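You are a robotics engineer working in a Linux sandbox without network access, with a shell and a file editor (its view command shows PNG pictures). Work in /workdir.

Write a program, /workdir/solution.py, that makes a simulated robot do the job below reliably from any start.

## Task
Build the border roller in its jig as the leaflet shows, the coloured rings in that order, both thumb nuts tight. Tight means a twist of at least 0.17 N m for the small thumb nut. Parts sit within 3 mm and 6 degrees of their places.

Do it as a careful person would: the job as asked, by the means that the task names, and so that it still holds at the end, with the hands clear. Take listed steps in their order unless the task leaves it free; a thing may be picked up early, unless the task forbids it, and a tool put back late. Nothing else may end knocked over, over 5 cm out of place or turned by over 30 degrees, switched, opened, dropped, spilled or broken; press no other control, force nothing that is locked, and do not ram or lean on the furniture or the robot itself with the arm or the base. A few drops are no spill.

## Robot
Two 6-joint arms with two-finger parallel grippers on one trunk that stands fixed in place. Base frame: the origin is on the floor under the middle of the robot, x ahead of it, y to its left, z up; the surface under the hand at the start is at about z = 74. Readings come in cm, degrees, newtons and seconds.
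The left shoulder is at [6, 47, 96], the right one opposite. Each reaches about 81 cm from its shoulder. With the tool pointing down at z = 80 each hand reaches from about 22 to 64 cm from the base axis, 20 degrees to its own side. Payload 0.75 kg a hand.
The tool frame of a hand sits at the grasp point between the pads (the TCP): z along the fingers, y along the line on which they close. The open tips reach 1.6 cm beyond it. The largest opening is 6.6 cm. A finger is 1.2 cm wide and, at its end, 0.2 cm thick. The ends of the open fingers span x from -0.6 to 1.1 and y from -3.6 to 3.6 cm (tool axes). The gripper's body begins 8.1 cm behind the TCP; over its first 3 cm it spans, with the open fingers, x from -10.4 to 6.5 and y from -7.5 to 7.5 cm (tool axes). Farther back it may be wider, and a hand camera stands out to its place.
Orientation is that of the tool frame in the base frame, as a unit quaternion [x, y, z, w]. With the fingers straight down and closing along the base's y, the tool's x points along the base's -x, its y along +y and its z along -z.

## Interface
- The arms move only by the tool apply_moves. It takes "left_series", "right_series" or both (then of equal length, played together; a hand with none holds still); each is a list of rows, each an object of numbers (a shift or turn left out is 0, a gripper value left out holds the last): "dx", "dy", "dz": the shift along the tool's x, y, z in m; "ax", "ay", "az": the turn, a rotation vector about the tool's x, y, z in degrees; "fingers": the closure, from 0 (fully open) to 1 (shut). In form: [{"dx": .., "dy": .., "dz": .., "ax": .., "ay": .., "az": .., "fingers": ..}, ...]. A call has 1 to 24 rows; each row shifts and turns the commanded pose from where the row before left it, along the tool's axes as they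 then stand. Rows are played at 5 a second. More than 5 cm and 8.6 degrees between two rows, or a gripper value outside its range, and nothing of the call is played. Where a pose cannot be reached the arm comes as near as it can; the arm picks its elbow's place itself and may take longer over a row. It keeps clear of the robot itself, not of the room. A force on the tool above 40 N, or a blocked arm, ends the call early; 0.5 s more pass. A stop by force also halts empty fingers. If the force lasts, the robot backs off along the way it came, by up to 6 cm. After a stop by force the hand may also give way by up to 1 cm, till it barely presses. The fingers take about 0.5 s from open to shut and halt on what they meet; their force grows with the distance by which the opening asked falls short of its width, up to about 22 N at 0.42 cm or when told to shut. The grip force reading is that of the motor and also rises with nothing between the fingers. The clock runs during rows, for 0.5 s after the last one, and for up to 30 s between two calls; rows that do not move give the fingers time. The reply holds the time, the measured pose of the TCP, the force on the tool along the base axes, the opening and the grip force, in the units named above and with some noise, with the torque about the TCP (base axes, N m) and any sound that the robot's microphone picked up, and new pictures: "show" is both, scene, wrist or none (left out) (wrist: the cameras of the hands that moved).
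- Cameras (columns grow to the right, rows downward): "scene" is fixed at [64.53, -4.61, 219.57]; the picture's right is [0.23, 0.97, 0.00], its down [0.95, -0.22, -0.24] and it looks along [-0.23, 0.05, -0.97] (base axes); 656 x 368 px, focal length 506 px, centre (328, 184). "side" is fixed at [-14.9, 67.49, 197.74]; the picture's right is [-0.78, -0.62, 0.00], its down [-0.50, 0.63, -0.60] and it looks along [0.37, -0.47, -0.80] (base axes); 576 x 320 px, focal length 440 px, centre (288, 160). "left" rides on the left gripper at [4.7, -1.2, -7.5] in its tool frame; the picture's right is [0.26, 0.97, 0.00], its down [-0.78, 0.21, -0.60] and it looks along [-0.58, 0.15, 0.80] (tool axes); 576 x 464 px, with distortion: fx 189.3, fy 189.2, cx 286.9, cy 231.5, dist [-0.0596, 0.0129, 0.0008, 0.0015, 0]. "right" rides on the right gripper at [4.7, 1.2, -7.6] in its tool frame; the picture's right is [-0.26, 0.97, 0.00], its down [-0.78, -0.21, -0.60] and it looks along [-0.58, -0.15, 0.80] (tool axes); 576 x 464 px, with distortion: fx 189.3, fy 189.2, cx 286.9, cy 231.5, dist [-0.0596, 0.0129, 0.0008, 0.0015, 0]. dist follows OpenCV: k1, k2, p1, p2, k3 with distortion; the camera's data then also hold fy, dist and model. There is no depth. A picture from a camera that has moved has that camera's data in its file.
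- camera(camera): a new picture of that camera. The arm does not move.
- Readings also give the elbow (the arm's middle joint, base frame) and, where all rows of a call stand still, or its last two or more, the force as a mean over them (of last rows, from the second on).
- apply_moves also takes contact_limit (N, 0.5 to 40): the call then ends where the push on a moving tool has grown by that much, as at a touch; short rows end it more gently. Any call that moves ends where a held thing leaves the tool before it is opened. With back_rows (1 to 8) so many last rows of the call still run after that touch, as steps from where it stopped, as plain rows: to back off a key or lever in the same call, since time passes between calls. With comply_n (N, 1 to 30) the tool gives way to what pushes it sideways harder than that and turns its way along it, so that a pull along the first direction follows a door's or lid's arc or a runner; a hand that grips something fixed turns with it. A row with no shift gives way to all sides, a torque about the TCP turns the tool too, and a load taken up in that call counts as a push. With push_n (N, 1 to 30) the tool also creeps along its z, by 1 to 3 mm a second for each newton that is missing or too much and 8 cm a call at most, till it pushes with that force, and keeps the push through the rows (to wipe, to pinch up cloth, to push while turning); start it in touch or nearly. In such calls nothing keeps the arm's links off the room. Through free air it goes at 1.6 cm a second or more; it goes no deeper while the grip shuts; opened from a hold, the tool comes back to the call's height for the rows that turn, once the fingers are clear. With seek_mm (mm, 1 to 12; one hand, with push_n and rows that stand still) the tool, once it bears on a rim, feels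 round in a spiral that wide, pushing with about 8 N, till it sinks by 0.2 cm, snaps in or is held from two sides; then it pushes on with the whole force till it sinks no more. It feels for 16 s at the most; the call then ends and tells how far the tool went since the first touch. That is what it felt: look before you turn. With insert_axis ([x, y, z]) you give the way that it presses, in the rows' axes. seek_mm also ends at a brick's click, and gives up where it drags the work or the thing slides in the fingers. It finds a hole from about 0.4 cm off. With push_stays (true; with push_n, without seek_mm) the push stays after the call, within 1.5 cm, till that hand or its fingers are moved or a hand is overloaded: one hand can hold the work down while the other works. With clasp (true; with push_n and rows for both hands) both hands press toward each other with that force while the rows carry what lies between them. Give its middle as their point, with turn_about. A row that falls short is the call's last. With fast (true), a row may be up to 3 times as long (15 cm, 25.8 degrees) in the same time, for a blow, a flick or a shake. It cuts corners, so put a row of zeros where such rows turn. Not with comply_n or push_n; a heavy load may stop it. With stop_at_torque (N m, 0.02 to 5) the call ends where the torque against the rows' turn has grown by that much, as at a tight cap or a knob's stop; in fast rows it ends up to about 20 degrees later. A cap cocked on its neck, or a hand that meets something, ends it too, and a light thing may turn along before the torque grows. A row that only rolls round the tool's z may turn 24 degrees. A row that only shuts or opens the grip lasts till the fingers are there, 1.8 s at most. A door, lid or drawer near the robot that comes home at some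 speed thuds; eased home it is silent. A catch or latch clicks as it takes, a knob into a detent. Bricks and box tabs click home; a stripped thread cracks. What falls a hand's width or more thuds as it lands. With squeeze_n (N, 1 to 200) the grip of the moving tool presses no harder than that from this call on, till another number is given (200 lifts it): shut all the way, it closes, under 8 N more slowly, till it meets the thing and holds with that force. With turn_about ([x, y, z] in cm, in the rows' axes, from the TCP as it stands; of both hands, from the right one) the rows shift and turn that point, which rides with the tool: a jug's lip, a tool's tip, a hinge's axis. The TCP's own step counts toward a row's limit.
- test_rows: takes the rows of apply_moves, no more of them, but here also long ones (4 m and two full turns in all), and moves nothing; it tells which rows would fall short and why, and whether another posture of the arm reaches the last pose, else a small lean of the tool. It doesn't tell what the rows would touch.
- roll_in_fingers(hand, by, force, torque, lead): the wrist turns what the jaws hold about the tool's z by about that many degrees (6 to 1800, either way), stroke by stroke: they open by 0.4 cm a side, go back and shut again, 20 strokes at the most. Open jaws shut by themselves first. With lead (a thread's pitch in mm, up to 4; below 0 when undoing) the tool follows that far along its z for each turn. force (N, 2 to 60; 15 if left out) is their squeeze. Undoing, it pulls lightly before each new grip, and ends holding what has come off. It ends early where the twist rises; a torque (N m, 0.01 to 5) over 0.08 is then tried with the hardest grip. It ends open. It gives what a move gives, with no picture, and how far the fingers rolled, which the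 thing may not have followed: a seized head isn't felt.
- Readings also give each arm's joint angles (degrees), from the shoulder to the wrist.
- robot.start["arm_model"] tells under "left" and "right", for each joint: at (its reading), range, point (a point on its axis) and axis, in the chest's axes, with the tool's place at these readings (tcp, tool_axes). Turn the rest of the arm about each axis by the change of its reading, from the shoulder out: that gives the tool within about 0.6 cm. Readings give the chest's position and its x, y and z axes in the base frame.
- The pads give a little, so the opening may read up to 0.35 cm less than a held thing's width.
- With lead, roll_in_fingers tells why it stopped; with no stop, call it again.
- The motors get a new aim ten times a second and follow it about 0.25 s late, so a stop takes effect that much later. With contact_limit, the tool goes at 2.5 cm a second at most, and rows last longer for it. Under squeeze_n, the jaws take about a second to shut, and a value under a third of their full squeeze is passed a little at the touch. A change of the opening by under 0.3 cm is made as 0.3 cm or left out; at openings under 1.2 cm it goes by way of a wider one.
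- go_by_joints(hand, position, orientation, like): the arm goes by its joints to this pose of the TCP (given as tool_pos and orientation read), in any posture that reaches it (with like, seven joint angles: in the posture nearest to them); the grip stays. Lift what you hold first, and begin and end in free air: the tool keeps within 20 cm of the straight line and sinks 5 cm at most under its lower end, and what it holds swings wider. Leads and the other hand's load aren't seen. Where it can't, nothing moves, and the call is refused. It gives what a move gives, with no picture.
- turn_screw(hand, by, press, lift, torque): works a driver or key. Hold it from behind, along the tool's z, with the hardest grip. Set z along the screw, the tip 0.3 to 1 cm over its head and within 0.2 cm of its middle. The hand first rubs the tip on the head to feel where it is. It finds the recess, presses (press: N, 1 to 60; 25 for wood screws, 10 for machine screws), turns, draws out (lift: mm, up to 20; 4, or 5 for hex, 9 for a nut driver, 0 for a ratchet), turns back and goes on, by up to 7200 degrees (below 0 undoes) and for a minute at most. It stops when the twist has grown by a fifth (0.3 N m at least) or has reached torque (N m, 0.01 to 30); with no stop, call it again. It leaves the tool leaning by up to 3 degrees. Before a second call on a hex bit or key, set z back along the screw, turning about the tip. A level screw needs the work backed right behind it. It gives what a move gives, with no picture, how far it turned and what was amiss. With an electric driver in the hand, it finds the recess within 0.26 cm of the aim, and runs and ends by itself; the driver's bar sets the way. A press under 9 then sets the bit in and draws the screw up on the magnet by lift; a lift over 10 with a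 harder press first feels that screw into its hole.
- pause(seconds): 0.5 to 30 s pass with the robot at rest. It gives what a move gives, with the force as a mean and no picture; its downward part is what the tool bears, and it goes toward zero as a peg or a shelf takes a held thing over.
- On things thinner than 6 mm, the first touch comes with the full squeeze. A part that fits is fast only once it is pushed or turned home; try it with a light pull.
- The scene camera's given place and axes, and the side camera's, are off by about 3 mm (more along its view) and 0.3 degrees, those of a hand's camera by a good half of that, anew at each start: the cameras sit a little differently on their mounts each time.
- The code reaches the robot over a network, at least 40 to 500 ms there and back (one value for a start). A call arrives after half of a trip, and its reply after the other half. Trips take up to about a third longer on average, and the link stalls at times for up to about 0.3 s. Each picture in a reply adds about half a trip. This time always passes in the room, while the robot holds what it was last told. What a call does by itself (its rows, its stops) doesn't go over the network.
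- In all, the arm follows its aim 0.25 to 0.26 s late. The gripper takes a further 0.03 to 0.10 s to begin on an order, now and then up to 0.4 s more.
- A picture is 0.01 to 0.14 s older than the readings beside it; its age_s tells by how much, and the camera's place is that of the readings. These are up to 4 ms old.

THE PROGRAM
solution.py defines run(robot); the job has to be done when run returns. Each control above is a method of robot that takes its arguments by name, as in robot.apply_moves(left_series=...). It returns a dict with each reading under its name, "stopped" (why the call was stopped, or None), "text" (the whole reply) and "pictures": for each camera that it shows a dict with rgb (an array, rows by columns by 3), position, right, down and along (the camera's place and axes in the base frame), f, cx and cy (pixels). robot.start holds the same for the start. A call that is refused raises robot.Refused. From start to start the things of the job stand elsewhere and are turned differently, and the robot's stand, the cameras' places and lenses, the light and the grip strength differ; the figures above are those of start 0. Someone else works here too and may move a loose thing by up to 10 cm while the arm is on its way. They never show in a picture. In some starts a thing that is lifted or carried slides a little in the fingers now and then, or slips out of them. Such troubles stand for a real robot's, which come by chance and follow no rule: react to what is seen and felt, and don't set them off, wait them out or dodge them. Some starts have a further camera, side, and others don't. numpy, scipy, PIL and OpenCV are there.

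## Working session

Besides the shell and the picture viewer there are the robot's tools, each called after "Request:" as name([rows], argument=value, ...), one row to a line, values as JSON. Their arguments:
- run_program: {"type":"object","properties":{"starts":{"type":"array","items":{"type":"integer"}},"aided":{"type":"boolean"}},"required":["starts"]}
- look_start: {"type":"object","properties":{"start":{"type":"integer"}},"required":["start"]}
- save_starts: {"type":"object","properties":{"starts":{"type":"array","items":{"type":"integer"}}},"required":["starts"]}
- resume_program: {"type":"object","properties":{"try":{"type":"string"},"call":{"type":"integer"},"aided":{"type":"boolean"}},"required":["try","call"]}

Start 0 reads:
clock: 0.0
left_tool_pos: [33.16, 12.03, 105.41]
left_orientation: [0.002, 1.0, 0.006, -0.005]
left_force: [-0.9, 0.3, 0.4]
left_wrist_torque: [0.03, -0.01, -0.02]
left_width: 6.59
left_gripper_force: 0.1
left_joint angles: [52.1, 17.5, 0.0, 67.6, 0.1, 95.8, 51.9]
left_elbow: [15.0, 35.42, 122.81]
right_tool_pos: [32.02, -14.68, 104.84]
right_orientation: [-0.003, 1.0, -0.005, -0.005]
right_force: [0.0, 0.5, 0.2]
right_wrist_torque: [0.0, 0.0, -0.03]
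right_width: 6.59
right_gripper_force: 0.1
right_joint angles: [51.1, 11.5, 0.0, 77.4, 0.2, 92.0, 50.8]
right_elbow: [13.4, -37.81, 124.2]
chest position: [0.01, -0.01, 96.01]
chest axes: [[1.0, 0.0, 0.0], [0.0, 1.0, 0.0], [0.0, 0.0, 1.0]]
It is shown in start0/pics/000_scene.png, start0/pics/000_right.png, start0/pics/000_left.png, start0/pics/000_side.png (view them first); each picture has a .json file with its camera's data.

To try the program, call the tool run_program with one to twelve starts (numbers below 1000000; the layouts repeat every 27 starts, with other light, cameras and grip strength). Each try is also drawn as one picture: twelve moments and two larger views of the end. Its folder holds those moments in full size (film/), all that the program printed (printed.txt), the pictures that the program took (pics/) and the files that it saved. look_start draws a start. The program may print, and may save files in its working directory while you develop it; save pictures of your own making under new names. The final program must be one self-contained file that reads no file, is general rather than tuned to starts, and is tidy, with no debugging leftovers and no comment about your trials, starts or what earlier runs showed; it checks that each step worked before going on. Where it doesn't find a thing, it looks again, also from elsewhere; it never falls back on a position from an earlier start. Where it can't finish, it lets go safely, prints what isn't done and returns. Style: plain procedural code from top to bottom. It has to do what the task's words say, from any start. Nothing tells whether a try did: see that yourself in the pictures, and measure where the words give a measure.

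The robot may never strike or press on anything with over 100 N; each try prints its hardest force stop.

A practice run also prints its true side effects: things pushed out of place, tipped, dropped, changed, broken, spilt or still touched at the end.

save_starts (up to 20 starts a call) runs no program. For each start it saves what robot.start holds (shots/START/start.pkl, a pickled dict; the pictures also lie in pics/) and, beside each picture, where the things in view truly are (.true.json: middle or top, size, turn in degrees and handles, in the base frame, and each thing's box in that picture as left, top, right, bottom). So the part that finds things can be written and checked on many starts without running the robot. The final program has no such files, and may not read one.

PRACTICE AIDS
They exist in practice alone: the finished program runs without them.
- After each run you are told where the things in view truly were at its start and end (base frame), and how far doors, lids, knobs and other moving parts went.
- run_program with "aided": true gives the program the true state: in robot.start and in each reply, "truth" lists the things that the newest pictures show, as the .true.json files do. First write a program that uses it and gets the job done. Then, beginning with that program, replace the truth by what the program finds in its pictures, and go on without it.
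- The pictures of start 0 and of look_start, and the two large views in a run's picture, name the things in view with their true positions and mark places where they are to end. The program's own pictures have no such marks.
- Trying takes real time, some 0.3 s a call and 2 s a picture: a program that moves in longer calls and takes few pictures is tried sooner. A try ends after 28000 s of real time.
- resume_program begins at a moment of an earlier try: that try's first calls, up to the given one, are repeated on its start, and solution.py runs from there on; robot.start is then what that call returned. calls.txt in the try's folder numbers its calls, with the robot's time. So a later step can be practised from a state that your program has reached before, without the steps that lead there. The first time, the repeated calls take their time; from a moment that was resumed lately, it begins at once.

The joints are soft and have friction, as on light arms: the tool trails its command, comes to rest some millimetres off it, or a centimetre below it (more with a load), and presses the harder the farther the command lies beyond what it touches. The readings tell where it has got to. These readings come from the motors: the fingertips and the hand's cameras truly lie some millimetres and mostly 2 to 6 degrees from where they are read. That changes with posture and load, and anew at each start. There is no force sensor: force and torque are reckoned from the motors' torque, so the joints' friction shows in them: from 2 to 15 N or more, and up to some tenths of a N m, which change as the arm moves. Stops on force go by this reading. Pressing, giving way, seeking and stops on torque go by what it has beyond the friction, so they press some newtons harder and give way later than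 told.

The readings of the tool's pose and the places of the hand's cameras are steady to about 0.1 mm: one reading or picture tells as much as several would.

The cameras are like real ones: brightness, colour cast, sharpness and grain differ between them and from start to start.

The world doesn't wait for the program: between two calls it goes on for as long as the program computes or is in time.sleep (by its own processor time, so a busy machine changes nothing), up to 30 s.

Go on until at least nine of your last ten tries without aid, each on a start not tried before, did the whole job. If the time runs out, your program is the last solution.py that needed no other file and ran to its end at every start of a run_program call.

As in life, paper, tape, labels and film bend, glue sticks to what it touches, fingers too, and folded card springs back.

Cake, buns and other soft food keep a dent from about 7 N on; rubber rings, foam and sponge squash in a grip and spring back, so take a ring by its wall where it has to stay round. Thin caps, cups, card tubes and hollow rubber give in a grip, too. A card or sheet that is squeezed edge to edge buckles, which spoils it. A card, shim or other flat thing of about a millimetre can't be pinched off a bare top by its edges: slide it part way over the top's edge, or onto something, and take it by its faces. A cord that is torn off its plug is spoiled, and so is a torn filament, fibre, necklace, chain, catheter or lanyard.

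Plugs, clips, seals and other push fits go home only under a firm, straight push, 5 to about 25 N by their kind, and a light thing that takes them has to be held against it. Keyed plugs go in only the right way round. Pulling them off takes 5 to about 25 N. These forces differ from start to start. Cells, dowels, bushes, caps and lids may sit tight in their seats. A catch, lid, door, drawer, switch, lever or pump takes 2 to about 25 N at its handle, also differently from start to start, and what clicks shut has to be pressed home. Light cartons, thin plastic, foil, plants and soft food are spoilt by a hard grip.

```bash
cd /workdir; ls -laR . | head -50; nproc; free -g; python3 -c "import cv2, numpy, scipy; print(cv2.__version__, numpy.__version__, scipy.__version__)"; python3 --version
```

```text
.:
total 16
drwxr-xr-x  4 agent agent 4096 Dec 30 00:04 .
drwxr-xr-x 22 root  root  4096 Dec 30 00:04 ..
drwxr-xr-x  2 agent agent 4096 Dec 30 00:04 pics
drwxr-xr-x  3 agent agent 4096 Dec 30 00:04 start0

./pics:
total 8
drwxr-xr-x 2 agent agent 4096 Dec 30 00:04 .
drwxr-xr-x 4 agent agent 4096 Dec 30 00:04 ..

./start0:
total 12
drwxr-xr-x 3 agent agent 4096 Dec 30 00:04 .
drwxr-xr-x 4 agent agent 4096 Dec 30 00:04 ..
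drwxr-xr-x 2 agent agent 4096 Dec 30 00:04 pics

./start0/pics:
total 1412
drwxr-xr-x 2 agent agent   4096 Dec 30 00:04 .
drwxr-xr-x 3 agent agent   4096 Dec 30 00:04 ..
-rw-r--r-- 1 agent agent    273 Jan  1  1970 000_left.json
-rw-r--r-- 1 agent agent 392085 Jan  1  1970 000_left.png
-rw-r--r-- 1 agent agent    276 Jan  1  1970 000_right.json
-rw-r--r-- 1 agent agent 332295 Jan  1  1970 000_right.png
-rw-r--r-- 1 agent agent    194 Jan  1  1970 000_scene.json
-rw-r--r-- 1 agent agent 408404 Jan  1  1970 000_scene.png
-rw-r--r-- 1 agent agent    197 Jan  1  1970 000_side.json
-rw-r--r-- 1 agent agent 279297 Jan  1  1970 000_side.png
2
               total        used        free      shared  buff/cache   available
Mem:               3           0           3           0           0           3
Swap:              0           0           0
4.12.0 2.3.5 1.16.1
Python 3.13.15
```

View /workdir/start0/pics/000_scene.png

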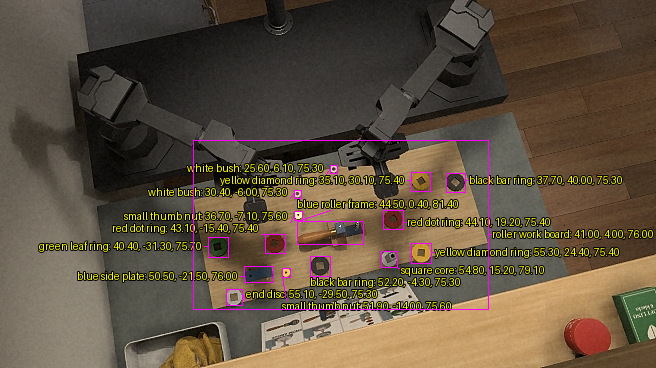

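View /workdir/start0/pics/000_right.png

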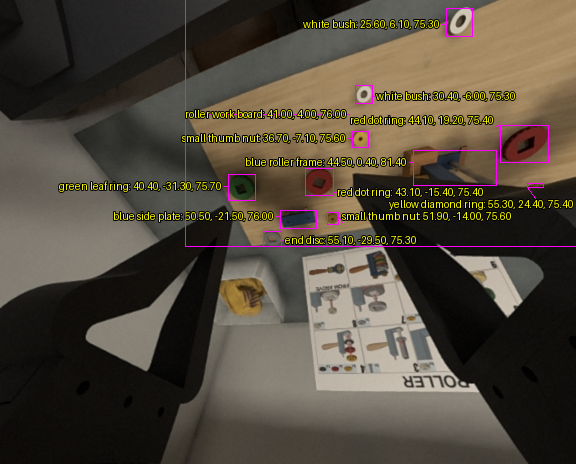

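View /workdir/start0/pics/000_left.png

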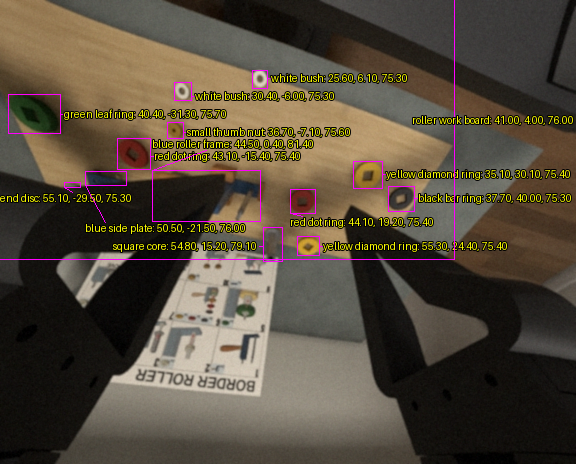

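View /workdir/start0/pics/000_side.png

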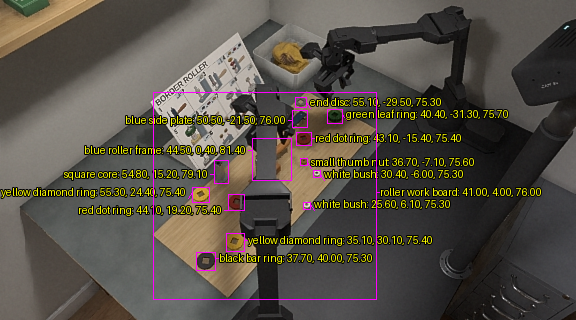

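Request:
save_starts(starts=[0,1,2,3,4,5,6,7,8,9,10,11,12,13])

```text
shots/0: start.pkl, pics/000_scene.true.json, pics/000_right.true.json, pics/000_left.true.json, pics/000_side.true.json
shots/1: start.pkl, pics/000_scene.true.json, pics/000_right.true.json, pics/000_left.true.json, pics/000_side.true.json
shots/2: start.pkl, pics/000_scene.true.json, pics/000_right.true.json, pics/000_left.true.json, pics/000_side.true.json
shots/3: start.pkl, pics/000_scene.true.json, pics/000_right.true.json, pics/000_left.true.json, pics/000_side.true.json
shots/4: start.pkl, pics/000_scene.true.json, pics/000_right.true.json, pics/000_left.true.json, pics/000_side.true.json
shots/5: start.pkl, pics/000_scene.true.json, pics/000_right.true.json, pics/000_left.true.json, pics/000_side.true.json
shots/6: start.pkl, pics/000_scene.true.json, pics/000_right.true.json, pics/000_left.true.json, pics/000_side.true.json
shots/7: start.pkl, pics/000_scene.true.json, pics/000_right.true.json, pics/000_left.true.json, pics/000_side.true.json
shots/8: start.pkl, pics/000_scene.true.json, pics/000_right.true.json, pics/000_left.true.json, pics/000_side.true.json
shots/9: start.pkl, pics/000_scene.true.json, pics/000_right.true.json, pics/000_left.true.json, pics/000_side.true.json
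shots/10: start.pkl, pics/000_scene.true.json, pics/000_right.true.json, pics/000_left.true.json, pics/000_side.true.json
shots/11: start.pkl, pics/000_scene.true.json, pics/000_right.true.json, pics/000_left.true.json, pics/000_side.true.json
shots/12: start.pkl, pics/000_scene.true.json, pics/000_right.true.json, pics/000_left.true.json, pics/000_side.true.json
shots/13: start.pkl, pics/000_scene.true.json, pics/000_right.true.json, pics/000_left.true.json, pics/000_side.true.json
```

```bash
cd /workdir; for f in start0/pics/*.json; do echo $f; cat $f; echo; done; pip list 2>/dev/null
```

```text
start0/pics/000_left.json
{"position": [28.52, 10.77, 112.96], "right": [-0.2523, 0.9675, 0.0132], "down": [0.7824, 0.1959, 0.5912], "along": [0.5694, 0.1595, -0.8064], "f": 189.3, "cx": 286.9, "cy": 231.5, "fy": 189.2, "dist": [-0.0596, 0.0129, 0.0008, 0.0015, 0], "model": "radial", "age_s": 0.09}
start0/pics/000_right.json
{"position": [27.43, -13.41, 112.47], "right": [0.251, 0.9679, -0.0124], "down": [0.7829, -0.1955, 0.5906], "along": [0.5693, -0.1579, -0.8069], "f": 189.3, "cx": 286.9, "cy": 231.5, "fy": 189.2, "dist": [-0.0596, 0.0129, 0.0008, 0.0015, 0], "model": "radial", "age_s": 0.102}
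start0/pics/000_scene.json
{"position": [64.53, -4.61, 219.57], "right": [0.2283, 0.9736, 0.0], "down": [0.9459, -0.2218, -0.2368], "along": [-0.2306, 0.0541, -0.9715], "f": 505.5, "cx": 328.0, "cy": 184.0, "age_s": 0.11}
start0/pics/000_side.json
{"position": [-14.9, 67.49, 197.74], "right": [-0.7842, -0.6205, 0.0], "down": [-0.4966, 0.6275, -0.5997], "along": [0.3721, -0.4702, -0.8002], "f": 439.6, "cx": 288.0, "cy": 160.0, "age_s": 0.086}
```

```bash
cd /workdir; ls -R shots/0; cat shots/0/pics/000_scene.true.json; python3 -c "
import pickle
d=pickle.load(open('shots/0/start.pkl','rb'))
for k,v in d.items():
    if k=='pictures':
        for c,p in v.items(): print(c,{a:(b if a!='rgb' else b.shape) for a,b in p.items()})
    else: print(k,':',v)
"
```

```text
shots/0:
pics
start.pkl

shots/0/pics:
000_left.json
000_left.png
000_left.true.json
000_right.json
000_right.png
000_right.true.json
000_scene.json
000_scene.png
000_scene.true.json
000_side.json
000_side.png
000_side.true.json
{"time_s": 0.0, "things": [{"name": "white bush", "centre": [25.6, 6.1, 75.3], "size": [2.2, 2.2, 0.8], "yaw": 26.0, "tilt": 0, "foot_top_z": [74.9, 75.7], "box": [330, 165, 337, 173]}, {"name": "square core", "centre": [54.8, 15.2, 79.1], "size": [4.4, 4.4, 8.5], "yaw": -169.0, "tilt": 0, "foot_top_z": [74.9, 83.4], "box": [381, 251, 397, 267]}, {"name": "black bar ring", "centre": [37.7, 40.0, 75.3], "size": [5.5, 5.5, 0.8], "yaw": -55.0, "tilt": 0, "foot_top_z": [74.9, 75.7], "box": [446, 173, 465, 192]}, {"name": "red dot ring", "centre": [43.1, -15.4, 75.4], "size": [5.5, 5.5, 1.0], "yaw": 57.0, "tilt": 0, "foot_top_z": [74.9, 75.9], "box": [265, 234, 285, 253]}, {"name": "yellow diamond ring", "centre": [35.1, 30.1, 75.4], "size": [5.5, 5.5, 1.0], "yaw": -162.0, "tilt": 0, "foot_top_z":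 [74.9, 75.9], "box": [411, 172, 430, 191]}, {"name": "green leaf ring", "centre": [40.4, -31.3, 75.7], "size": [5.5, 5.5, 1.6], "yaw": -88.0, "tilt": 0, "foot_top_z": [74.9, 76.5], "box": [208, 237, 228, 257]}, {"name": "yellow diamond ring", "centre": [55.3, 24.4, 75.4], "size": [5.5, 5.5, 1.0], "yaw": 161.0, "tilt": 0, "foot_top_z": [74.9, 75.9], "box": [411, 243, 431, 263]}, {"name": "red dot ring", "centre": [44.1, 19.2, 75.4], "size": [5.5, 5.5, 1.0], "yaw": 109.0, "tilt": 0, "foot_top_z": [74.9, 75.9], "box": [383, 210, 403, 229]}, {"name": "black bar ring", "centre": [52.2, -4.3, 75.3], "size": [5.5, 5.5, 0.8], "yaw": -5.0, "tilt": 0, "foot_top_z": [74.9, 75.7], "box": [310, 256, 330, 276]}, {"name": "end disc", "centre": [55.1, -29.5, 75.3], "size": [4.4, 4.4, 0.8], "yaw": -5.0, "tilt": 0, "foot_top_z": [74.9, 75.7], "box": [226, 289, 242, 305]}, {"name": "white bush", "centre": [30.4, -6.0, 75.3], "size": [2.2, 2.2, 0.8], "yaw": 118.0, "tilt": 0, "foot_top_z": [74.9, 75.7], "box": [294, 190, 301, 198]}, {"name": "blue side plate", "centre": [50.5, -21.5, 76.0], "size": [7.6, 3.0, 0.6], "yaw": -90.0, "tilt": 0, "foot_top_z": [75.7, 76.3], "box": [244, 266, 273, 282]}, {"name": "small thumb nut", "centre": [36.7, -7.1, 75.6], "size": [2.4, 2.4, 1.4], "yaw": 26.0, "tilt": 0, "foot_top_z": [74.9, 76.3], "box": [294, 211, 302, 220]}, {"name": "small thumb nut", "centre": [51.9, -14.0, 75.6], "size": [2.4, 2.4, 1.4], "yaw": -4.0, "tilt": 0, "foot_top_z": [74.9, 76.3], "box": [282, 268, 290, 277]}, {"name": "blue roller frame", "centre": [44.5, 0.4, 81.4], "size": [18.3, 3.0, 13.1], "yaw": -90.0, "tilt": 2, "foot_top_z": [74.6, 88.2], "box": [297, 221, 363, 244]}, {"name": "roller work board", "centre": [41.0, 4.0, 76.0], "size": [80.0, 32.0, 4.1], "yaw": -90.0, "tilt":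 0, "foot_top_z": [74.0, 78.1], "box": [193, 140, 488, 309]}]}stopped : None
text : clock: 0.0
left_tool_pos: [33.16, 12.03, 105.41]
left_orientation: [0.002, 1.0, 0.006, -0.005]
left_force: [-0.9, 0.3, 0.4]
left_wrist_torque: [0.03, -0.01, -0.02]
left_width: 6.59
left_gripper_force: 0.1
left_joint angles: [52.1, 17.5, 0.0, 67.6, 0.1, 95.8, 51.9]
left_elbow: [15.0, 35.42, 122.81]
right_tool_pos: [32.02, -14.68, 104.84]
right_orientation: [-0.003, 1.0, -0.005, -0.005]
right_force: [0.0, 0.5, 0.2]
right_wrist_torque: [0.0, 0.0, -0.03]
right_width: 6.59
right_gripper_force: 0.1
right_joint angles: [51.1, 11.5, 0.0, 77.4, 0.2, 92.0, 50.8]
right_elbow: [13.4, -37.81, 124.2]
chest position: [0.01, -0.01, 96.01]
chest axes: [[1.0, 0.0, 0.0], [0.0, 1.0, 0.0], [0.0, 0.0, 1.0]]
clock : 0.0
left_tool_pos : [33.16, 12.03, 105.41]
left_orientation : [0.002, 1.0, 0.006, -0.005]
left_force : [-0.9, 0.3, 0.4]
left_wrist_torque : [0.03, -0.01, -0.02]
left_width : 6.59
left_gripper_force : 0.1
left_joint angles : [52.1, 17.5, 0.0, 67.6, 0.1, 95.8, 51.9]
left_elbow : [15.0, 35.42, 122.81]
right_tool_pos : [32.02, -14.68, 104.84]
right_orientation : [-0.003, 1.0, -0.005, -0.005]
right_force : [0.0, 0.5, 0.2]
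right_wrist_torque : [0.0, 0.0, -0.03]
right_width : 6.59
right_gripper_force : 0.1
right_joint angles : [51.1, 11.5, 0.0, 77.4, 0.2, 92.0, 50.8]
right_elbow : [13.4, -37.81, 124.2]
chest position : [0.01, -0.01, 96.01]
chest axes : [[1.0, 0.0, 0.0], [0.0, 1.0, 0.0], [0.0, 0.0, 1.0]]
scene {'position': array([ 64.53,  -4.61, 219.57]), 'right': array([0.2283, 0.9736, 0.    ]), 'down': array([ 0.9459, -0.2218, -0.2368]), 'along': array([-0.2306,  0.0541, -0.9715]), 'f': 505.5, 'cx': 328.0, 'cy': 184.0, 'age_s': 0.11, 'rgb': (368, 656, 3)}
right {'position': array([ 27.43, -13.41, 112.47]), 'right': array([ 0.251 ,  0.9679, -0.0124]), 'down': array([ 0.7829, -0.1955,  0.5906]), 'along': array([ 0.5693, -0.1579, -0.8069]), 'f': 189.3, 'cx': 286.9, 'cy': 231.5, 'fy': 189.2, 'dist': array([-0.0596,  0.0129,  0.0008,  0.0015,  0.    ]), 'model': 'radial', 'age_s': 0.102, 'rgb': (464, 576, 3)}
left {'position': array([ 28.52,  10.77, 112.96]), 'right': array([-0.2523,  0.9675,  0.0132]), 'down': array([0.7824, 0.1959, 0.5912]), 'along': array([ 0.5694,  0.1595, -0.8064]), 'f': 189.3, 'cx': 286.9, 'cy': 231.5, 'fy': 189.2, 'dist': array([-0.0596,  0.0129,  0.0008,  0.0015,  0.    ]), 'model': 'radial', 'age_s': 0.09, 'rgb': (464, 576, 3)}
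side {'position': array([-14.9 ,  67.49, 197.74]), 'right': array([-0.7842, -0.6205,  0.    ]), 'down': array([-0.4966,  0.6275, -0.5997]), 'along': array([ 0.3721, -0.4702, -0.8002]), 'f': 439.6, 'cx': 288.0, 'cy': 160.0, 'age_s': 0.086, 'rgb': (320, 576, 3)}
arm_model : {'left': {'at': [52.12, 17.51, 0.01, 67.58, 0.11, 95.82, 51.85], 'range': [[-175.0, 175.0], [-104.0, 70.0], [0.0, 0.0], [2.0, 178.0], [-175.0, 175.0], [-105.0, 126.0], [-175.0, 175.0]], 'point': [[6.0, 47.0, -4.81], [6.0, 47.0, 0.0], [6.0, 47.0, 0.0], [15.03, 35.39, 26.82], [27.26, 19.66, 28.53], [33.38, 11.8, 29.39], [33.26, 11.92, 18.91]], 'axis': [[0.0, 0.0, -1.0], [0.7893, 0.614, 0.0], [0.0, 0.0, 0.0], [0.7893, 0.614, 0.0], [-0.6117, 0.7864, -0.0856], [0.7894, 0.6138, -0.0018], [0.0112, -0.0115, 0.9999]], 'slides': [False, False, False, False, False, False, False], 'tcp': [33.16, 12.03, 9.41], 'tool_axes': [[-0.9999, 0.0041, 0.0105], [0.0042, 0.9999, 0.0114], [-0.0104, 0.0115, -0.9999]]}, 'right': {'at': [51.07, 11.46, 0.0, 77.38, 0.18, 92.02, 50.75], 'range': [[-175.0, 175.0], [-104.0, 70.0], [0.0, 0.0], [2.0, 178.0], [-175.0, 175.0], [-105.0, 126.0], [-175.0, 175.0]], 'point': [[6.0, -47.0, -4.8], [6.0, -47.0, 0.0], [6.0, -47.0, 0.0], [13.41, -37.82, 28.22], [25.98, -22.27, 28.62], [32.26, -14.49, 28.82], [32.14, -14.59, 18.35]], 'axis': [[0.0, 0.0, 1.0], [-0.7779, 0.6284, 0.0], [0.0, 0.0, 0.0], [-0.7779, 0.6284, 0.0], [0.6283, 0.7777, 0.0202], [-0.7779, 0.6283, 0.0031], [-0.0118, -0.0097, -0.9999]], 'slides': [False, False, False, False, False, False, False], 'tcp': [32.03, -14.69, 8.85], 'tool_axes': [[-0.9999, -0.0047, 0.0111], [-0.0048, 0.9999, -0.0097], [-0.011, -0.0097, -0.9999]]}}
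```

Request:
save_starts(starts=[14,15,16,17,18,19,20,21,22,23,24,25,26])

```text
shots/14: start.pkl, pics/000_scene.true.json, pics/000_right.true.json, pics/000_left.true.json, pics/000_side.true.json
shots/15: start.pkl, pics/000_scene.true.json, pics/000_right.true.json, pics/000_left.true.json, pics/000_side.true.json
shots/16: start.pkl, pics/000_scene.true.json, pics/000_right.true.json, pics/000_left.true.json, pics/000_side.true.json
shots/17: start.pkl, pics/000_scene.true.json, pics/000_right.true.json, pics/000_left.true.json, pics/000_side.true.json
shots/18: start.pkl, pics/000_scene.true.json, pics/000_right.true.json, pics/000_left.true.json, pics/000_side.true.json
shots/19: start.pkl, pics/000_scene.true.json, pics/000_right.true.json, pics/000_left.true.json, pics/000_side.true.json
shots/20: start.pkl, pics/000_scene.true.json, pics/000_right.true.json, pics/000_left.true.json, pics/000_side.true.json
shots/21: start.pkl, pics/000_scene.true.json, pics/000_right.true.json, pics/000_left.true.json, pics/000_side.true.json
shots/22: start.pkl, pics/000_scene.true.json, pics/000_right.true.json, pics/000_left.true.json, pics/000_side.true.json
shots/23: start.pkl, pics/000_scene.true.json, pics/000_right.true.json, pics/000_left.true.json, pics/000_side.true.json
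shots/24: start.pkl, pics/000_scene.true.json, pics/000_right.true.json, pics/000_left.true.json, pics/000_side.true.json
shots/25: start.pkl, pics/000_scene.true.json, pics/000_right.true.json, pics/000_left.true.json, pics/000_side.true.json
shots/26: start.pkl, pics/000_scene.true.json, pics/000_right.true.json, pics/000_left.true.json, pics/000_side.true.json
```

```bash
cd /workdir; mkdir -p v; python3 -c "
import pickle,json,numpy as np,cv2
ims=[]
for s in range(27):
    d=pickle.load(open(f'shots/{s}/start.pkl','rb'))
    im=d['pictures']['scene']['rgb'].copy()
    cv2.putText(im,str(s),(5,25),0,0.9,(255,255,0),2)
    print(s,list(d['pictures']),im.shape,np.round(d['pictures']['scene']['position']),d['pictures']['scene']['f'],d['left_tool_pos'],d['right_tool_pos'],d['chest position'])
    ims.append(cv2.resize(im,(656,368)))
for k in range(3):
    g=np.vstack([np.hstack(ims[k*9+r*3:k*9+r*3+3]) for r in range(3)])
    cv2.imwrite(f'v/scenes{k}.png',g[:,:,::-1])
"
python3 -c "
import json,glob
for s in range(27):
    T={}
    t=json.load(open(f'/workdir/shots/{s}/pics/000_scene.true.json'))['things']
    print(s,len(t),[(x['name'],x['centre'],x['yaw'],x['size']) for x in t if 'frame' in x['name'] or 'board' in x['name']])
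"
```

```text
0 ['scene', 'right', 'left', 'side'] (368, 656, 3) [ 65.  -5. 220.] 505.5 [33.16, 12.03, 105.41] [32.02, -14.68, 104.84] [0.01, -0.01, 96.01]
1 ['scene', 'right', 'left', 'side'] (368, 656, 3) [ 12. -21. 217.] 505.5 [27.74, 7.95, 105.56] [27.77, -21.86, 113.07] [0.0, -0.01, 95.99]
2 ['scene', 'right', 'left', 'side'] (368, 656, 3) [  1.  16. 216.] 505.5 [34.17, 8.67, 100.49] [36.48, -20.22, 103.13] [-0.0, -0.01, 96.01]
3 ['scene', 'right', 'left', 'side'] (368, 656, 3) [ 19. -24. 179.] 351.9 [34.06, 9.24, 103.58] [43.37, -32.52, 105.25] [-0.0, -0.0, 96.01]
4 ['scene', 'right', 'left', 'side'] (368, 656, 3) [ 24.  24. 180.] 347.5 [32.2, 14.6, 106.04] [36.23, -20.57, 100.65] [-0.0, -0.0, 96.0]
5 ['scene', 'right', 'left', 'side'] (368, 656, 3) [ 20.  12. 181.] 431.5 [34.35, 7.79, 100.43] [32.96, -25.77, 109.27] [-0.01, 0.01, 96.0]
6 ['scene', 'right', 'left', 'side'] (368, 656, 3) [ 23.  -2. 184.] 444.6 [33.73, 10.07, 100.5] [31.33, -16.29, 104.79] [-0.01, -0.01, 96.0]
7 ['scene', 'right', 'left', 'side'] (368, 656, 3) [ 11.  -2. 216.] 505.5 [33.59, 10.94, 103.48] [32.01, -14.85, 105.64] [-0.03, -0.0, 96.01]
8 ['scene', 'right', 'left', 'side'] (368, 656, 3) [ 10.   9. 179.] 426.2 [28.34, 5.32, 104.32] [35.48, -21.93, 106.86] [-0.01, -0.01, 95.99]
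9 ['scene', 'right', 'left', 'side'] (368, 656, 3) [ 26.  20. 180.] 451.4 [33.01, 12.66, 105.63] [32.49, -13.67, 100.61] [-0.01, -0.01, 96.0]
10 ['scene', 'right', 'left', 'side'] (368, 656, 3) [  9. -15. 222.] 505.5 [31.52, 16.03, 104.62] [32.74, -12.97, 100.58] [0.01, -0.01, 95.99]
11 ['scene', 'right', 'left', 'side'] (368, 656, 3) [ 60. -28. 177.] 392.4 [27.53, 8.91, 108.51] [32.41, -13.91, 104.06] [-0.02, 0.01, 95.99]
12 ['scene', 'right', 'left', 'side'] (368, 656, 3) [ 28.  37. 179.] 371.1 [27.31, 9.37, 105.57] [27.18, -9.49, 105.61] [-0.01, -0.01, 95.99]
13 ['scene', 'right', 'left', 'side'] (368, 656, 3) [ 23.  25. 181.] 402.2 [27.95, 7.33, 107.87] [33.17, -25.45, 108.42] [-0.01, -0.01, 95.99]
14 ['scene', 'right', 'left', 'side'] (368, 656, 3) [ 20.  22. 184.] 424.6 [31.21, 16.56, 110.28] [37.37, -18.52, 100.59] [0.0, 0.0, 95.99]
15 ['scene', 'right', 'left', 'side'] (368, 656, 3) [  1.  24. 208.] 505.5 [34.8, 5.26, 100.46] [39.77, -33.36, 106.68] [-0.0, -0.01, 95.99]
16 ['scene', 'right', 'left', 'side'] (368, 656, 3) [ 23.   5. 182.] 408.3 [32.42, 13.94, 105.78] [35.92, -21.3, 104.68] [0.01, 0.01, 96.0]
17 ['scene', 'right', 'left', 'side'] (368, 656, 3) [  5.  11. 219.] 505.5 [34.05, 9.11, 100.55] [37.1, -19.05, 100.56] [-0.01, -0.0, 96.0]
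18 ['scene', 'right', 'left', 'side'] (368, 656, 3) [ 39. -15. 181.] 361.2 [37.34, 18.53, 100.57] [32.4, -13.88, 104.37] [0.0, -0.01, 96.0]
19 ['scene', 'right', 'left', 'side'] (368, 656, 3) [ 21.  34. 179.] 394.1 [25.92, 12.78, 110.24] [31.9, -15.12, 103.26] [-0.01, -0.0, 96.0]
20 ['scene', 'right', 'left', 'side'] (368, 656, 3) [ 34.  26. 178.] 451.8 [34.16, 8.56, 103.34] [41.23, -27.11, 104.44] [0.01, 0.0, 95.98]
21 ['scene', 'right', 'left', 'side'] (368, 656, 3) [  5.   3. 213.] 505.5 [34.48, 7.14, 100.55] [29.43, -19.62, 113.31] [-0.01, 0.01, 95.99]
22 ['scene', 'right', 'left', 'side'] (368, 656, 3) [ 31.  -9. 184.] 366.2 [27.09, 10.09, 106.03] [33.28, -11.62, 100.55] [-0.0, -0.0, 95.98]
23 ['scene', 'right', 'left', 'side'] (368, 656, 3) [ 23.   8. 185.] 414.9 [26.34, 12.04, 107.85] [31.3, -16.36, 104.49] [-0.01, 0.01, 95.98]
24 ['scene', 'right', 'left', 'side'] (368, 656, 3) [ 31.  12. 181.] 395.6 [34.44, 7.65, 100.5] [35.77, -21.51, 105.29] [0.0, -0.0, 96.0]
25 ['scene', 'right', 'left', 'side'] (368, 656, 3) [ 25.  -2. 183.] 331.1 [33.62, 10.59, 100.59] [30.08, -18.57, 109.98] [0.0, 0.01, 96.0]
26 ['scene', 'right', 'left', 'side'] (368, 656, 3) [ 72.  -0. 179.] 477.8 [28.48, 4.26, 107.33] [30.5, -17.9, 109.9] [-0.02, -0.0, 95.99]
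0 16 [('blue roller frame', [44.5, 0.4, 81.4], -90.0, [18.3, 3.0, 13.1]), ('roller work board', [41.0, 4.0, 76.0], -90.0, [80.0, 32.0, 4.1])]
1 16 [('blue roller frame', [49.5, -4.6, 81.4], -90.0, [18.3, 3.0, 13.1]), ('roller work board', [46.0, -1.0, 76.0], -90.0, [80.0, 32.0, 4.1])]
2 16 [('blue roller frame', [44.5, 0.4, 81.4], -90.0, [18.3, 3.0, 13.1]), ('roller work board', [41.0, 4.0, 76.0], -90.0, [80.0, 32.0, 4.1])]
3 16 [('blue roller frame', [54.5, -4.6, 81.4], -90.0, [18.3, 3.0, 13.1]), ('roller work board', [51.0, -1.0, 76.0], -90.0, [80.0, 32.0, 4.1])]
4 16 [('blue roller frame', [54.5, -4.6, 81.4], -90.0, [18.3, 3.0, 13.1]), ('roller work board', [51.0, -1.0, 76.0], -90.0, [80.0, 32.0, 4.1])]
5 16 [('blue roller frame', [49.5, -4.6, 81.4], -90.0, [18.3, 3.0, 13.1]), ('roller work board', [46.0, -1.0, 76.0], -90.0, [80.0, 32.0, 4.1])]
6 16 [('blue roller frame', [49.5, -4.6, 81.4], -90.0, [18.3, 3.0, 13.1]), ('roller work board', [46.0, -1.0, 76.0], -90.0, [80.0, 32.0, 4.1])]
7 16 [('blue roller frame', [49.5, -4.6, 81.4], -90.0, [18.3, 3.0, 13.1]), ('roller work board', [46.0, -1.0, 76.0], -90.0, [80.0, 32.0, 4.1])]
8 16 [('blue roller frame', [49.5, -4.6, 81.4], -90.0, [18.3, 3.0, 13.1]), ('roller work board', [46.0, -1.0, 76.0], -90.0, [80.0, 32.0, 4.1])]
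9 16 [('blue roller frame', [49.5, 0.4, 81.4], -90.0, [18.3, 3.0, 13.1]), ('roller work board', [46.0, 4.0, 76.0], -90.0, [80.0, 32.0, 4.1])]
10 16 [('blue roller frame', [49.5, 0.4, 81.4], -90.0, [18.3, 3.0, 13.1]), ('roller work board', [46.0, 4.0, 76.0], -90.0, [80.0, 32.0, 4.1])]
11 16 [('blue roller frame', [49.5, -4.6, 81.4], -90.0, [18.3, 3.0, 13.1]), ('roller work board', [46.0, -1.0, 76.0], -90.0, [80.0, 32.0, 4.1])]
12 16 [('blue roller frame', [49.5, -4.6, 81.4], -90.0, [18.3, 3.0, 13.1]), ('roller work board', [46.0, -1.0, 76.0], -90.0, [80.0, 32.0, 4.1])]
13 16 [('blue roller frame', [49.5, -4.6, 81.4], -90.0, [18.3, 3.0, 13.1]), ('roller work board', [46.0, -1.0, 76.0], -90.0, [80.0, 32.0, 4.1])]
14 16 [('blue roller frame', [44.5, 0.4, 81.4], -90.0, [18.3, 3.0, 13.1]), ('roller work board', [41.0, 4.0, 76.0], -90.0, [80.0, 32.0, 4.1])]
15 16 [('blue roller frame', [44.5, -9.6, 81.4], -90.0, [18.3, 3.0, 13.1]), ('roller work board', [41.0, -6.0, 76.0], -90.0, [80.0, 32.0, 4.1])]
16 16 [('blue roller frame', [49.5, -4.6, 81.4], -90.0, [18.3, 3.0, 13.1]), ('roller work board', [46.0, -1.0, 76.0], -90.0, [80.0, 32.0, 4.1])]
17 16 [('blue roller frame', [49.5, -4.6, 81.4], -90.0, [18.3, 3.0, 13.1]), ('roller work board', [46.0, -1.0, 76.0], -90.0, [80.0, 32.0, 4.1])]
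18 16 [('blue roller frame', [44.5, 0.4, 81.4], -90.0, [18.3, 3.0, 13.1]), ('roller work board', [41.0, 4.0, 76.0], -90.0, [80.0, 32.0, 4.1])]
19 16 [('blue roller frame', [49.5, 0.4, 81.4], -90.0, [18.3, 3.0, 13.1]), ('roller work board', [46.0, 4.0, 76.0], -90.0, [80.0, 32.0, 4.1])]
20 16 [('blue roller frame', [49.5, -4.6, 81.4], -90.0, [18.3, 3.0, 13.1]), ('roller work board', [46.0, -1.0, 76.0], -90.0, [80.0, 32.0, 4.1])]
21 16 [('blue roller frame', [49.5, -4.6, 81.4], -90.0, [18.3, 3.0, 13.1]), ('roller work board', [46.0, -1.0, 76.0], -90.0, [80.0, 32.0, 4.1])]
22 16 [('blue roller frame', [54.5, -4.6, 81.4], -90.0, [18.3, 3.0, 13.1]), ('roller work board', [51.0, -1.0, 76.0], -90.0, [80.0, 32.0, 4.1])]
23 16 [('blue roller frame', [49.5, 0.4, 81.4], -90.0, [18.3, 3.0, 13.1]), ('roller work board', [46.0, 4.0, 76.0], -90.0, [80.0, 32.0, 4.1])]
24 16 [('blue roller frame', [49.5, -4.6, 81.4], -90.0, [18.3, 3.0, 13.1]), ('roller work board', [46.0, -1.0, 76.0], -90.0, [80.0, 32.0, 4.1])]
25 16 [('blue roller frame', [49.5, -4.6, 81.4], -90.0, [18.3, 3.0, 13.1]), ('roller work board', [46.0, -1.0, 76.0], -90.0, [80.0, 32.0, 4.1])]
26 16 [('blue roller frame', [49.5, -4.6, 81.4], -90.0, [18.3, 3.0, 13.1]), ('roller work board', [46.0, -1.0, 76.0], -90.0, [80.0, 32.0, 4.1])]
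```

View /workdir/v/scenes0.png

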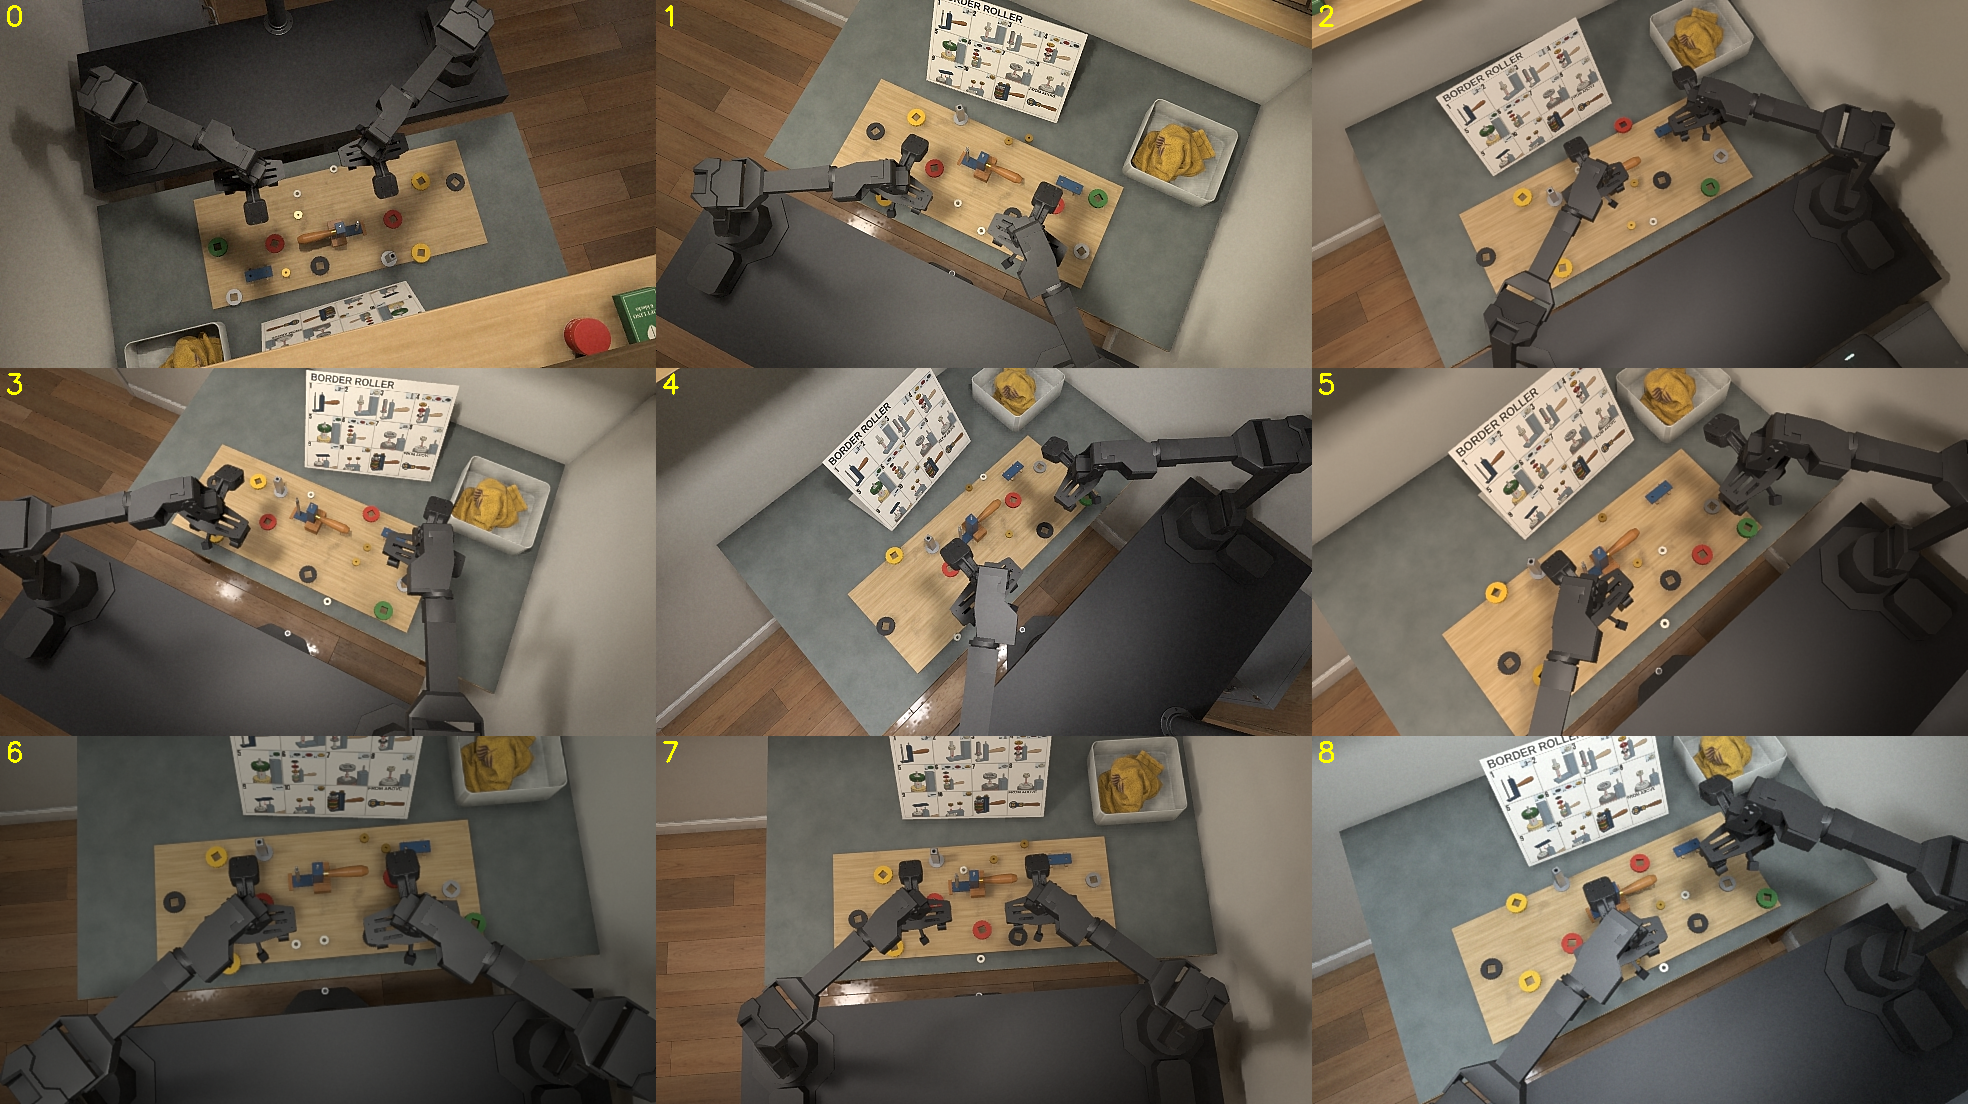

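```bash
cd /workdir; python3 -c "
import pickle,json,numpy as np,cv2
d=pickle.load(open(f'shots/3/start.pkl','rb'))
im=d['pictures']['scene']['rgb'][0:125,290:470]
cv2.imwrite('v/a.png',cv2.resize(im,None,fx=8,fy=8,interpolation=cv2.INTER_CUBIC)[:,:,::-1])
"
python3 -c "
import json,glob,numpy as np
for s in range(27):
    t=json.load(open(f'/workdir/shots/{s}/pics/000_scene.true.json'))['things']
    b=[x for x in t if 'board' in x['name']][0]['centre']
    print(s,' '.join(f\"{x['name'].split()[0][:3]}{x['name'].split()[-1][:2]}({x['centre'][0]-b[0]:.0f},{x['centre'][1]-b[1]:.0f},{x['yaw']:.0f})\" for x in t if 'board' not in x['name'] and 'frame' not in x['name']))
"
```

```text
0 whibu(-15,2,26) squco(14,11,-169) blari(-3,36,-55) redri(2,-19,57) yelri(-6,26,-162) greri(-1,-35,-88) yelri(14,20,161) redri(3,15,109) blari(11,-8,-5) enddi(14,-34,-5) whibu(-11,-10,118) blupl(10,-26,-90) smanu(-4,-11,26) smanu(11,-18,-4)
1 whibu(-13,-8,51) squco(15,12,47) blari(0,33,-117) redri(2,-24,-32) yelri(-16,21,112) greri(9,-34,-126) yelri(9,24,74) redri(-3,12,-146) blari(-6,-14,87) enddi(-6,-36,-30) whibu(-9,1,25) blupl(10,-26,-90) smanu(14,-4,-38) smanu(18,-9,-129)
2 whibu(-13,-8,-98) squco(6,14,-177) blari(1,38,-108) redri(17,-15,-3) yelri(-12,21,71) greri(-13,-27,86) yelri(11,22,-71) redri(-2,14,-25) blari(-4,-16,-102) enddi(-6,-35,-164) whibu(11,4,79) blupl(10,-26,-90) smanu(-11,-2,-169) smanu(-1,-8,2)
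3 whibu(-18,-15,-54) squco(8,14,-90) blari(2,34,-165) redri(14,-16,-126) yelri(-13,25,-4) greri(-13,-31,-87) yelri(8,22,139) redri(-3,12,-3) blari(-13,-7,-145) enddi(-3,-34,-56) whibu(11,4,69) blupl(10,-26,-90) smanu(-3,-18,59) smanu(3,-20,127)
4 whibu(-16,25,159) squco(9,12,11) blari(0,38,-48) redri(2,-18,-64) yelri(-14,19,-167) greri(-14,-36,-32) yelri(15,22,169) redri(-0,12,154) blari(-12,-18,113) enddi(4,-33,9) whibu(15,-17,149) blupl(10,-26,-90) smanu(-5,-8,-134) smanu(15,-11,-44)
5 whibu(-18,-3,87) squco(13,12,-46) blari(-0,32,-90) redri(-11,-22,-97) yelri(-8,27,-165) greri(-14,-36,-72) yelri(16,24,-62) redri(-2,14,-25) blari(-11,-11,76) enddi(-3,-34,98) whibu(-4,-15,111) blupl(10,-26,-90) smanu(14,-9,23) smanu(-2,-8,-84)
6 whibu(-12,6,-169) squco(12,12,-177) blari(1,35,-174) redri(2,-20,-13) yelri(-15,22,145) greri(-11,-38,67) yelri(11,24,-62) redri(-2,14,-25) blari(-12,-13,143) enddi(-2,-33,133) whibu(-12,-1,-163) blupl(10,-26,-90) smanu(13,-13,48) smanu(10,-18,88)
7 whibu(-18,-1,116) squco(12,10,-5) blari(-4,33,103) redri(-10,-2,106) yelri(-13,23,-163) greri(-11,-32,-103) yelri(8,25,136) redri(-1,11,-116) blari(-12,-12,163) enddi(3,-35,97) whibu(8,2,-153) blupl(10,-26,-90) smanu(11,-7,2) smanu(15,-16,177)
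8 whibu(-17,-5,24) squco(15,10,-168) blari(1,34,-17) redri(11,-12,-23) yelri(-6,27,2) greri(-13,-37,-37) yelri(15,22,136) redri(-2,14,-25) blari(-11,-18,72) enddi(-4,-30,-5) whibu(-2,-18,-145) blupl(10,-26,-90) smanu(-2,-11,76) smanu(-13,1,69)
9 whibu(-18,-12,70) squco(8,11,94) blari(2,33,-132) redri(-3,-8,-60) yelri(-16,19,107) greri(-10,-33,78) yelri(13,27,86) redri(-1,18,72) blari(-5,-24,-155) enddi(2,-29,-89) whibu(-10,2,-90) blupl(10,-26,-90) smanu(7,-17,-29) smanu(12,-5,-5)
10 whibu(-15,3,23) squco(6,12,140) blari(-1,34,79) redri(-12,-5,-137) yelri(-16,23,-19) greri(-3,-37,50) yelri(17,20,87) redri(-1,11,-168) blari(14,-8,-112) enddi(-13,-38,-138) whibu(4,-24,-37) blupl(10,-26,-90) smanu(10,0,-108) smanu(-7,-12,-118)
11 whibu(-18,8,161) squco(6,12,20) blari(-2,28,110) redri(-11,-3,-179) yelri(-12,25,37) greri(-13,-38,-173) yelri(12,25,119) redri(-2,15,-163) blari(-10,-19,-12) enddi(3,-26,109) whibu(11,-7,116) blupl(10,-26,-90) smanu(-2,-9,136) smanu(-2,-13,62)
12 whibu(-18,30,-162) squco(15,12,156) blari(-2,37,147) redri(12,-16,58) yelri(-7,23,-85) greri(-10,-32,-30) yelri(17,23,90) redri(0,15,131) blari(16,-5,-78) enddi(8,-33,-10) whibu(-10,2,-90) blupl(10,-26,-90) smanu(-12,-2,101) smanu(1,-23,-110)
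13 whibu(-18,-11,18) squco(8,14,-90) blari(0,37,-154) redri(-1,-19,-77) yelri(-12,26,160) greri(4,-35,89) yelri(12,22,151) redri(-2,14,-25) blari(-11,-20,78) enddi(3,-27,72) whibu(-10,-1,-33) blupl(10,-26,-90) smanu(18,-19,-113) smanu(-5,-7,-115)
14 whibu(-12,8,-8) squco(14,13,166) blari(2,34,-128) redri(-10,-11,84) yelri(-8,24,-26) greri(2,-29,-134) yelri(14,20,90) redri(0,17,-99) blari(-10,-19,-12) enddi(-13,-37,69) whibu(12,-7,-63) blupl(10,-26,-90) smanu(9,2,121) smanu(18,-8,-102)
15 whibu(-13,7,5) squco(9,10,175) blari(-4,23,36) redri(9,-8,-11) yelri(-12,24,-99) greri(-9,-33,112) yelri(9,24,7) redri(-3,10,84) blari(-8,-15,86) enddi(17,-32,-167) whibu(11,-16,76) blupl(10,-26,-90) smanu(18,-12,7) smanu(3,-20,-143)
16 whibu(-18,8,-25) squco(13,10,-51) blari(-2,35,-104) redri(11,-14,-111) yelri(-14,23,-124) greri(-8,-35,175) yelri(12,27,-13) redri(-2,14,-25) blari(-13,-21,56) enddi(-1,-32,99) whibu(-12,-1,136) blupl(10,-26,-90) smanu(15,-4,-131) smanu(13,4,-141)
17 whibu(-18,2,-170) squco(11,11,138) blari(-0,32,-90) redri(-12,-10,5) yelri(-16,23,79) greri(-13,-27,-141) yelri(13,22,-144) redri(-2,18,82) blari(-3,-17,-173) enddi(17,-31,-64) whibu(10,-10,-111) blupl(10,-26,-90) smanu(17,-11,86) smanu(12,-17,118)
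18 whibu(-9,18,144) squco(15,13,-5) blari(4,28,-161) redri(-0,-24,-92) yelri(-13,27,125) greri(-11,-31,129) yelri(12,27,86) redri(-1,17,-53) blari(-12,-4,75) enddi(9,-34,-86) whibu(-4,-8,-76) blupl(10,-26,-90) smanu(11,-5,-110) smanu(10,-16,148)
19 whibu(-18,10,-177) squco(5,17,-123) blari(2,36,-13) redri(16,-13,101) yelri(-6,27,-8) greri(-10,-32,-79) yelri(15,21,-74) redri(-2,9,4) blari(-10,-19,-12) enddi(3,-36,46) whibu(-10,-11,-94) blupl(10,-26,-90) smanu(-1,-12,120) smanu(12,2,50)
20 whibu(-18,14,-117) squco(11,14,109) blari(9,29,92) redri(16,-8,164) yelri(-8,26,-87) greri(-12,-35,-59) yelri(17,22,-82) redri(-1,10,-178) blari(14,1,-30) enddi(6,-36,134) whibu(10,-14,-77) blupl(10,-26,-90) smanu(-2,-8,-62) smanu(-11,-22,59)
21 whibu(-16,6,27) squco(15,16,-26) blari(4,28,-173) redri(-0,-20,117) yelri(-16,22,-13) greri(-10,-33,-61) yelri(13,27,-95) redri(4,17,95) blari(-12,-10,135) enddi(5,-35,83) whibu(10,-17,159) blupl(10,-26,-90) smanu(-13,-23,17) smanu(15,-8,128)
22 whibu(-3,40,102) squco(13,10,-21) blari(5,29,-36) redri(10,-8,11) yelri(-11,25,151) greri(-12,-33,46) yelri(16,26,-90) redri(1,16,77) blari(-9,-9,84) enddi(3,-37,46) whibu(-11,-2,153) blupl(10,-26,-90) smanu(-2,-16,-49) smanu(6,-18,-62)
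23 whibu(-14,8,-36) squco(12,14,-92) blari(-4,32,-53) redri(-12,-14,-5) yelri(-14,26,167) greri(18,-30,20) yelri(10,28,-47) redri(3,13,-101) blari(-11,-23,52) enddi(10,-36,48) whibu(-12,1,32) blupl(10,-26,-90) smanu(-4,-11,-168) smanu(-12,-8,85)
24 whibu(-15,5,-86) squco(8,14,-90) blari(0,29,-61) redri(15,-12,-35) yelri(-10,22,-64) greri(-8,-29,177) yelri(15,22,-86) redri(-2,14,-25) blari(-1,-21,-25) enddi(1,-37,-26) whibu(13,0,-166) blupl(10,-26,-90) smanu(-2,-10,-18) smanu(-8,-17,-5)
25 whibu(-16,8,-107) squco(8,10,-174) blari(-2,34,14) redri(-3,-11,-88) yelri(-15,23,116) greri(-10,-38,140) yelri(17,26,-89) redri(-2,11,-106) blari(-8,-22,-150) enddi(2,-38,-108) whibu(-10,2,-90) blupl(10,-26,-90) smanu(-13,-3,-35) smanu(12,3,-22)
26 whibu(-13,-21,-131) squco(15,11,-65) blari(1,37,-18) redri(16,-5,-46) yelri(-12,23,-29) greri(-14,-37,9) yelri(15,26,22) redri(7,11,0) blari(-5,-14,125) enddi(-6,-34,-168) whibu(1,-23,176) blupl(10,-26,-90) smanu(-11,-11,-2) smanu(-3,-7,149)
```

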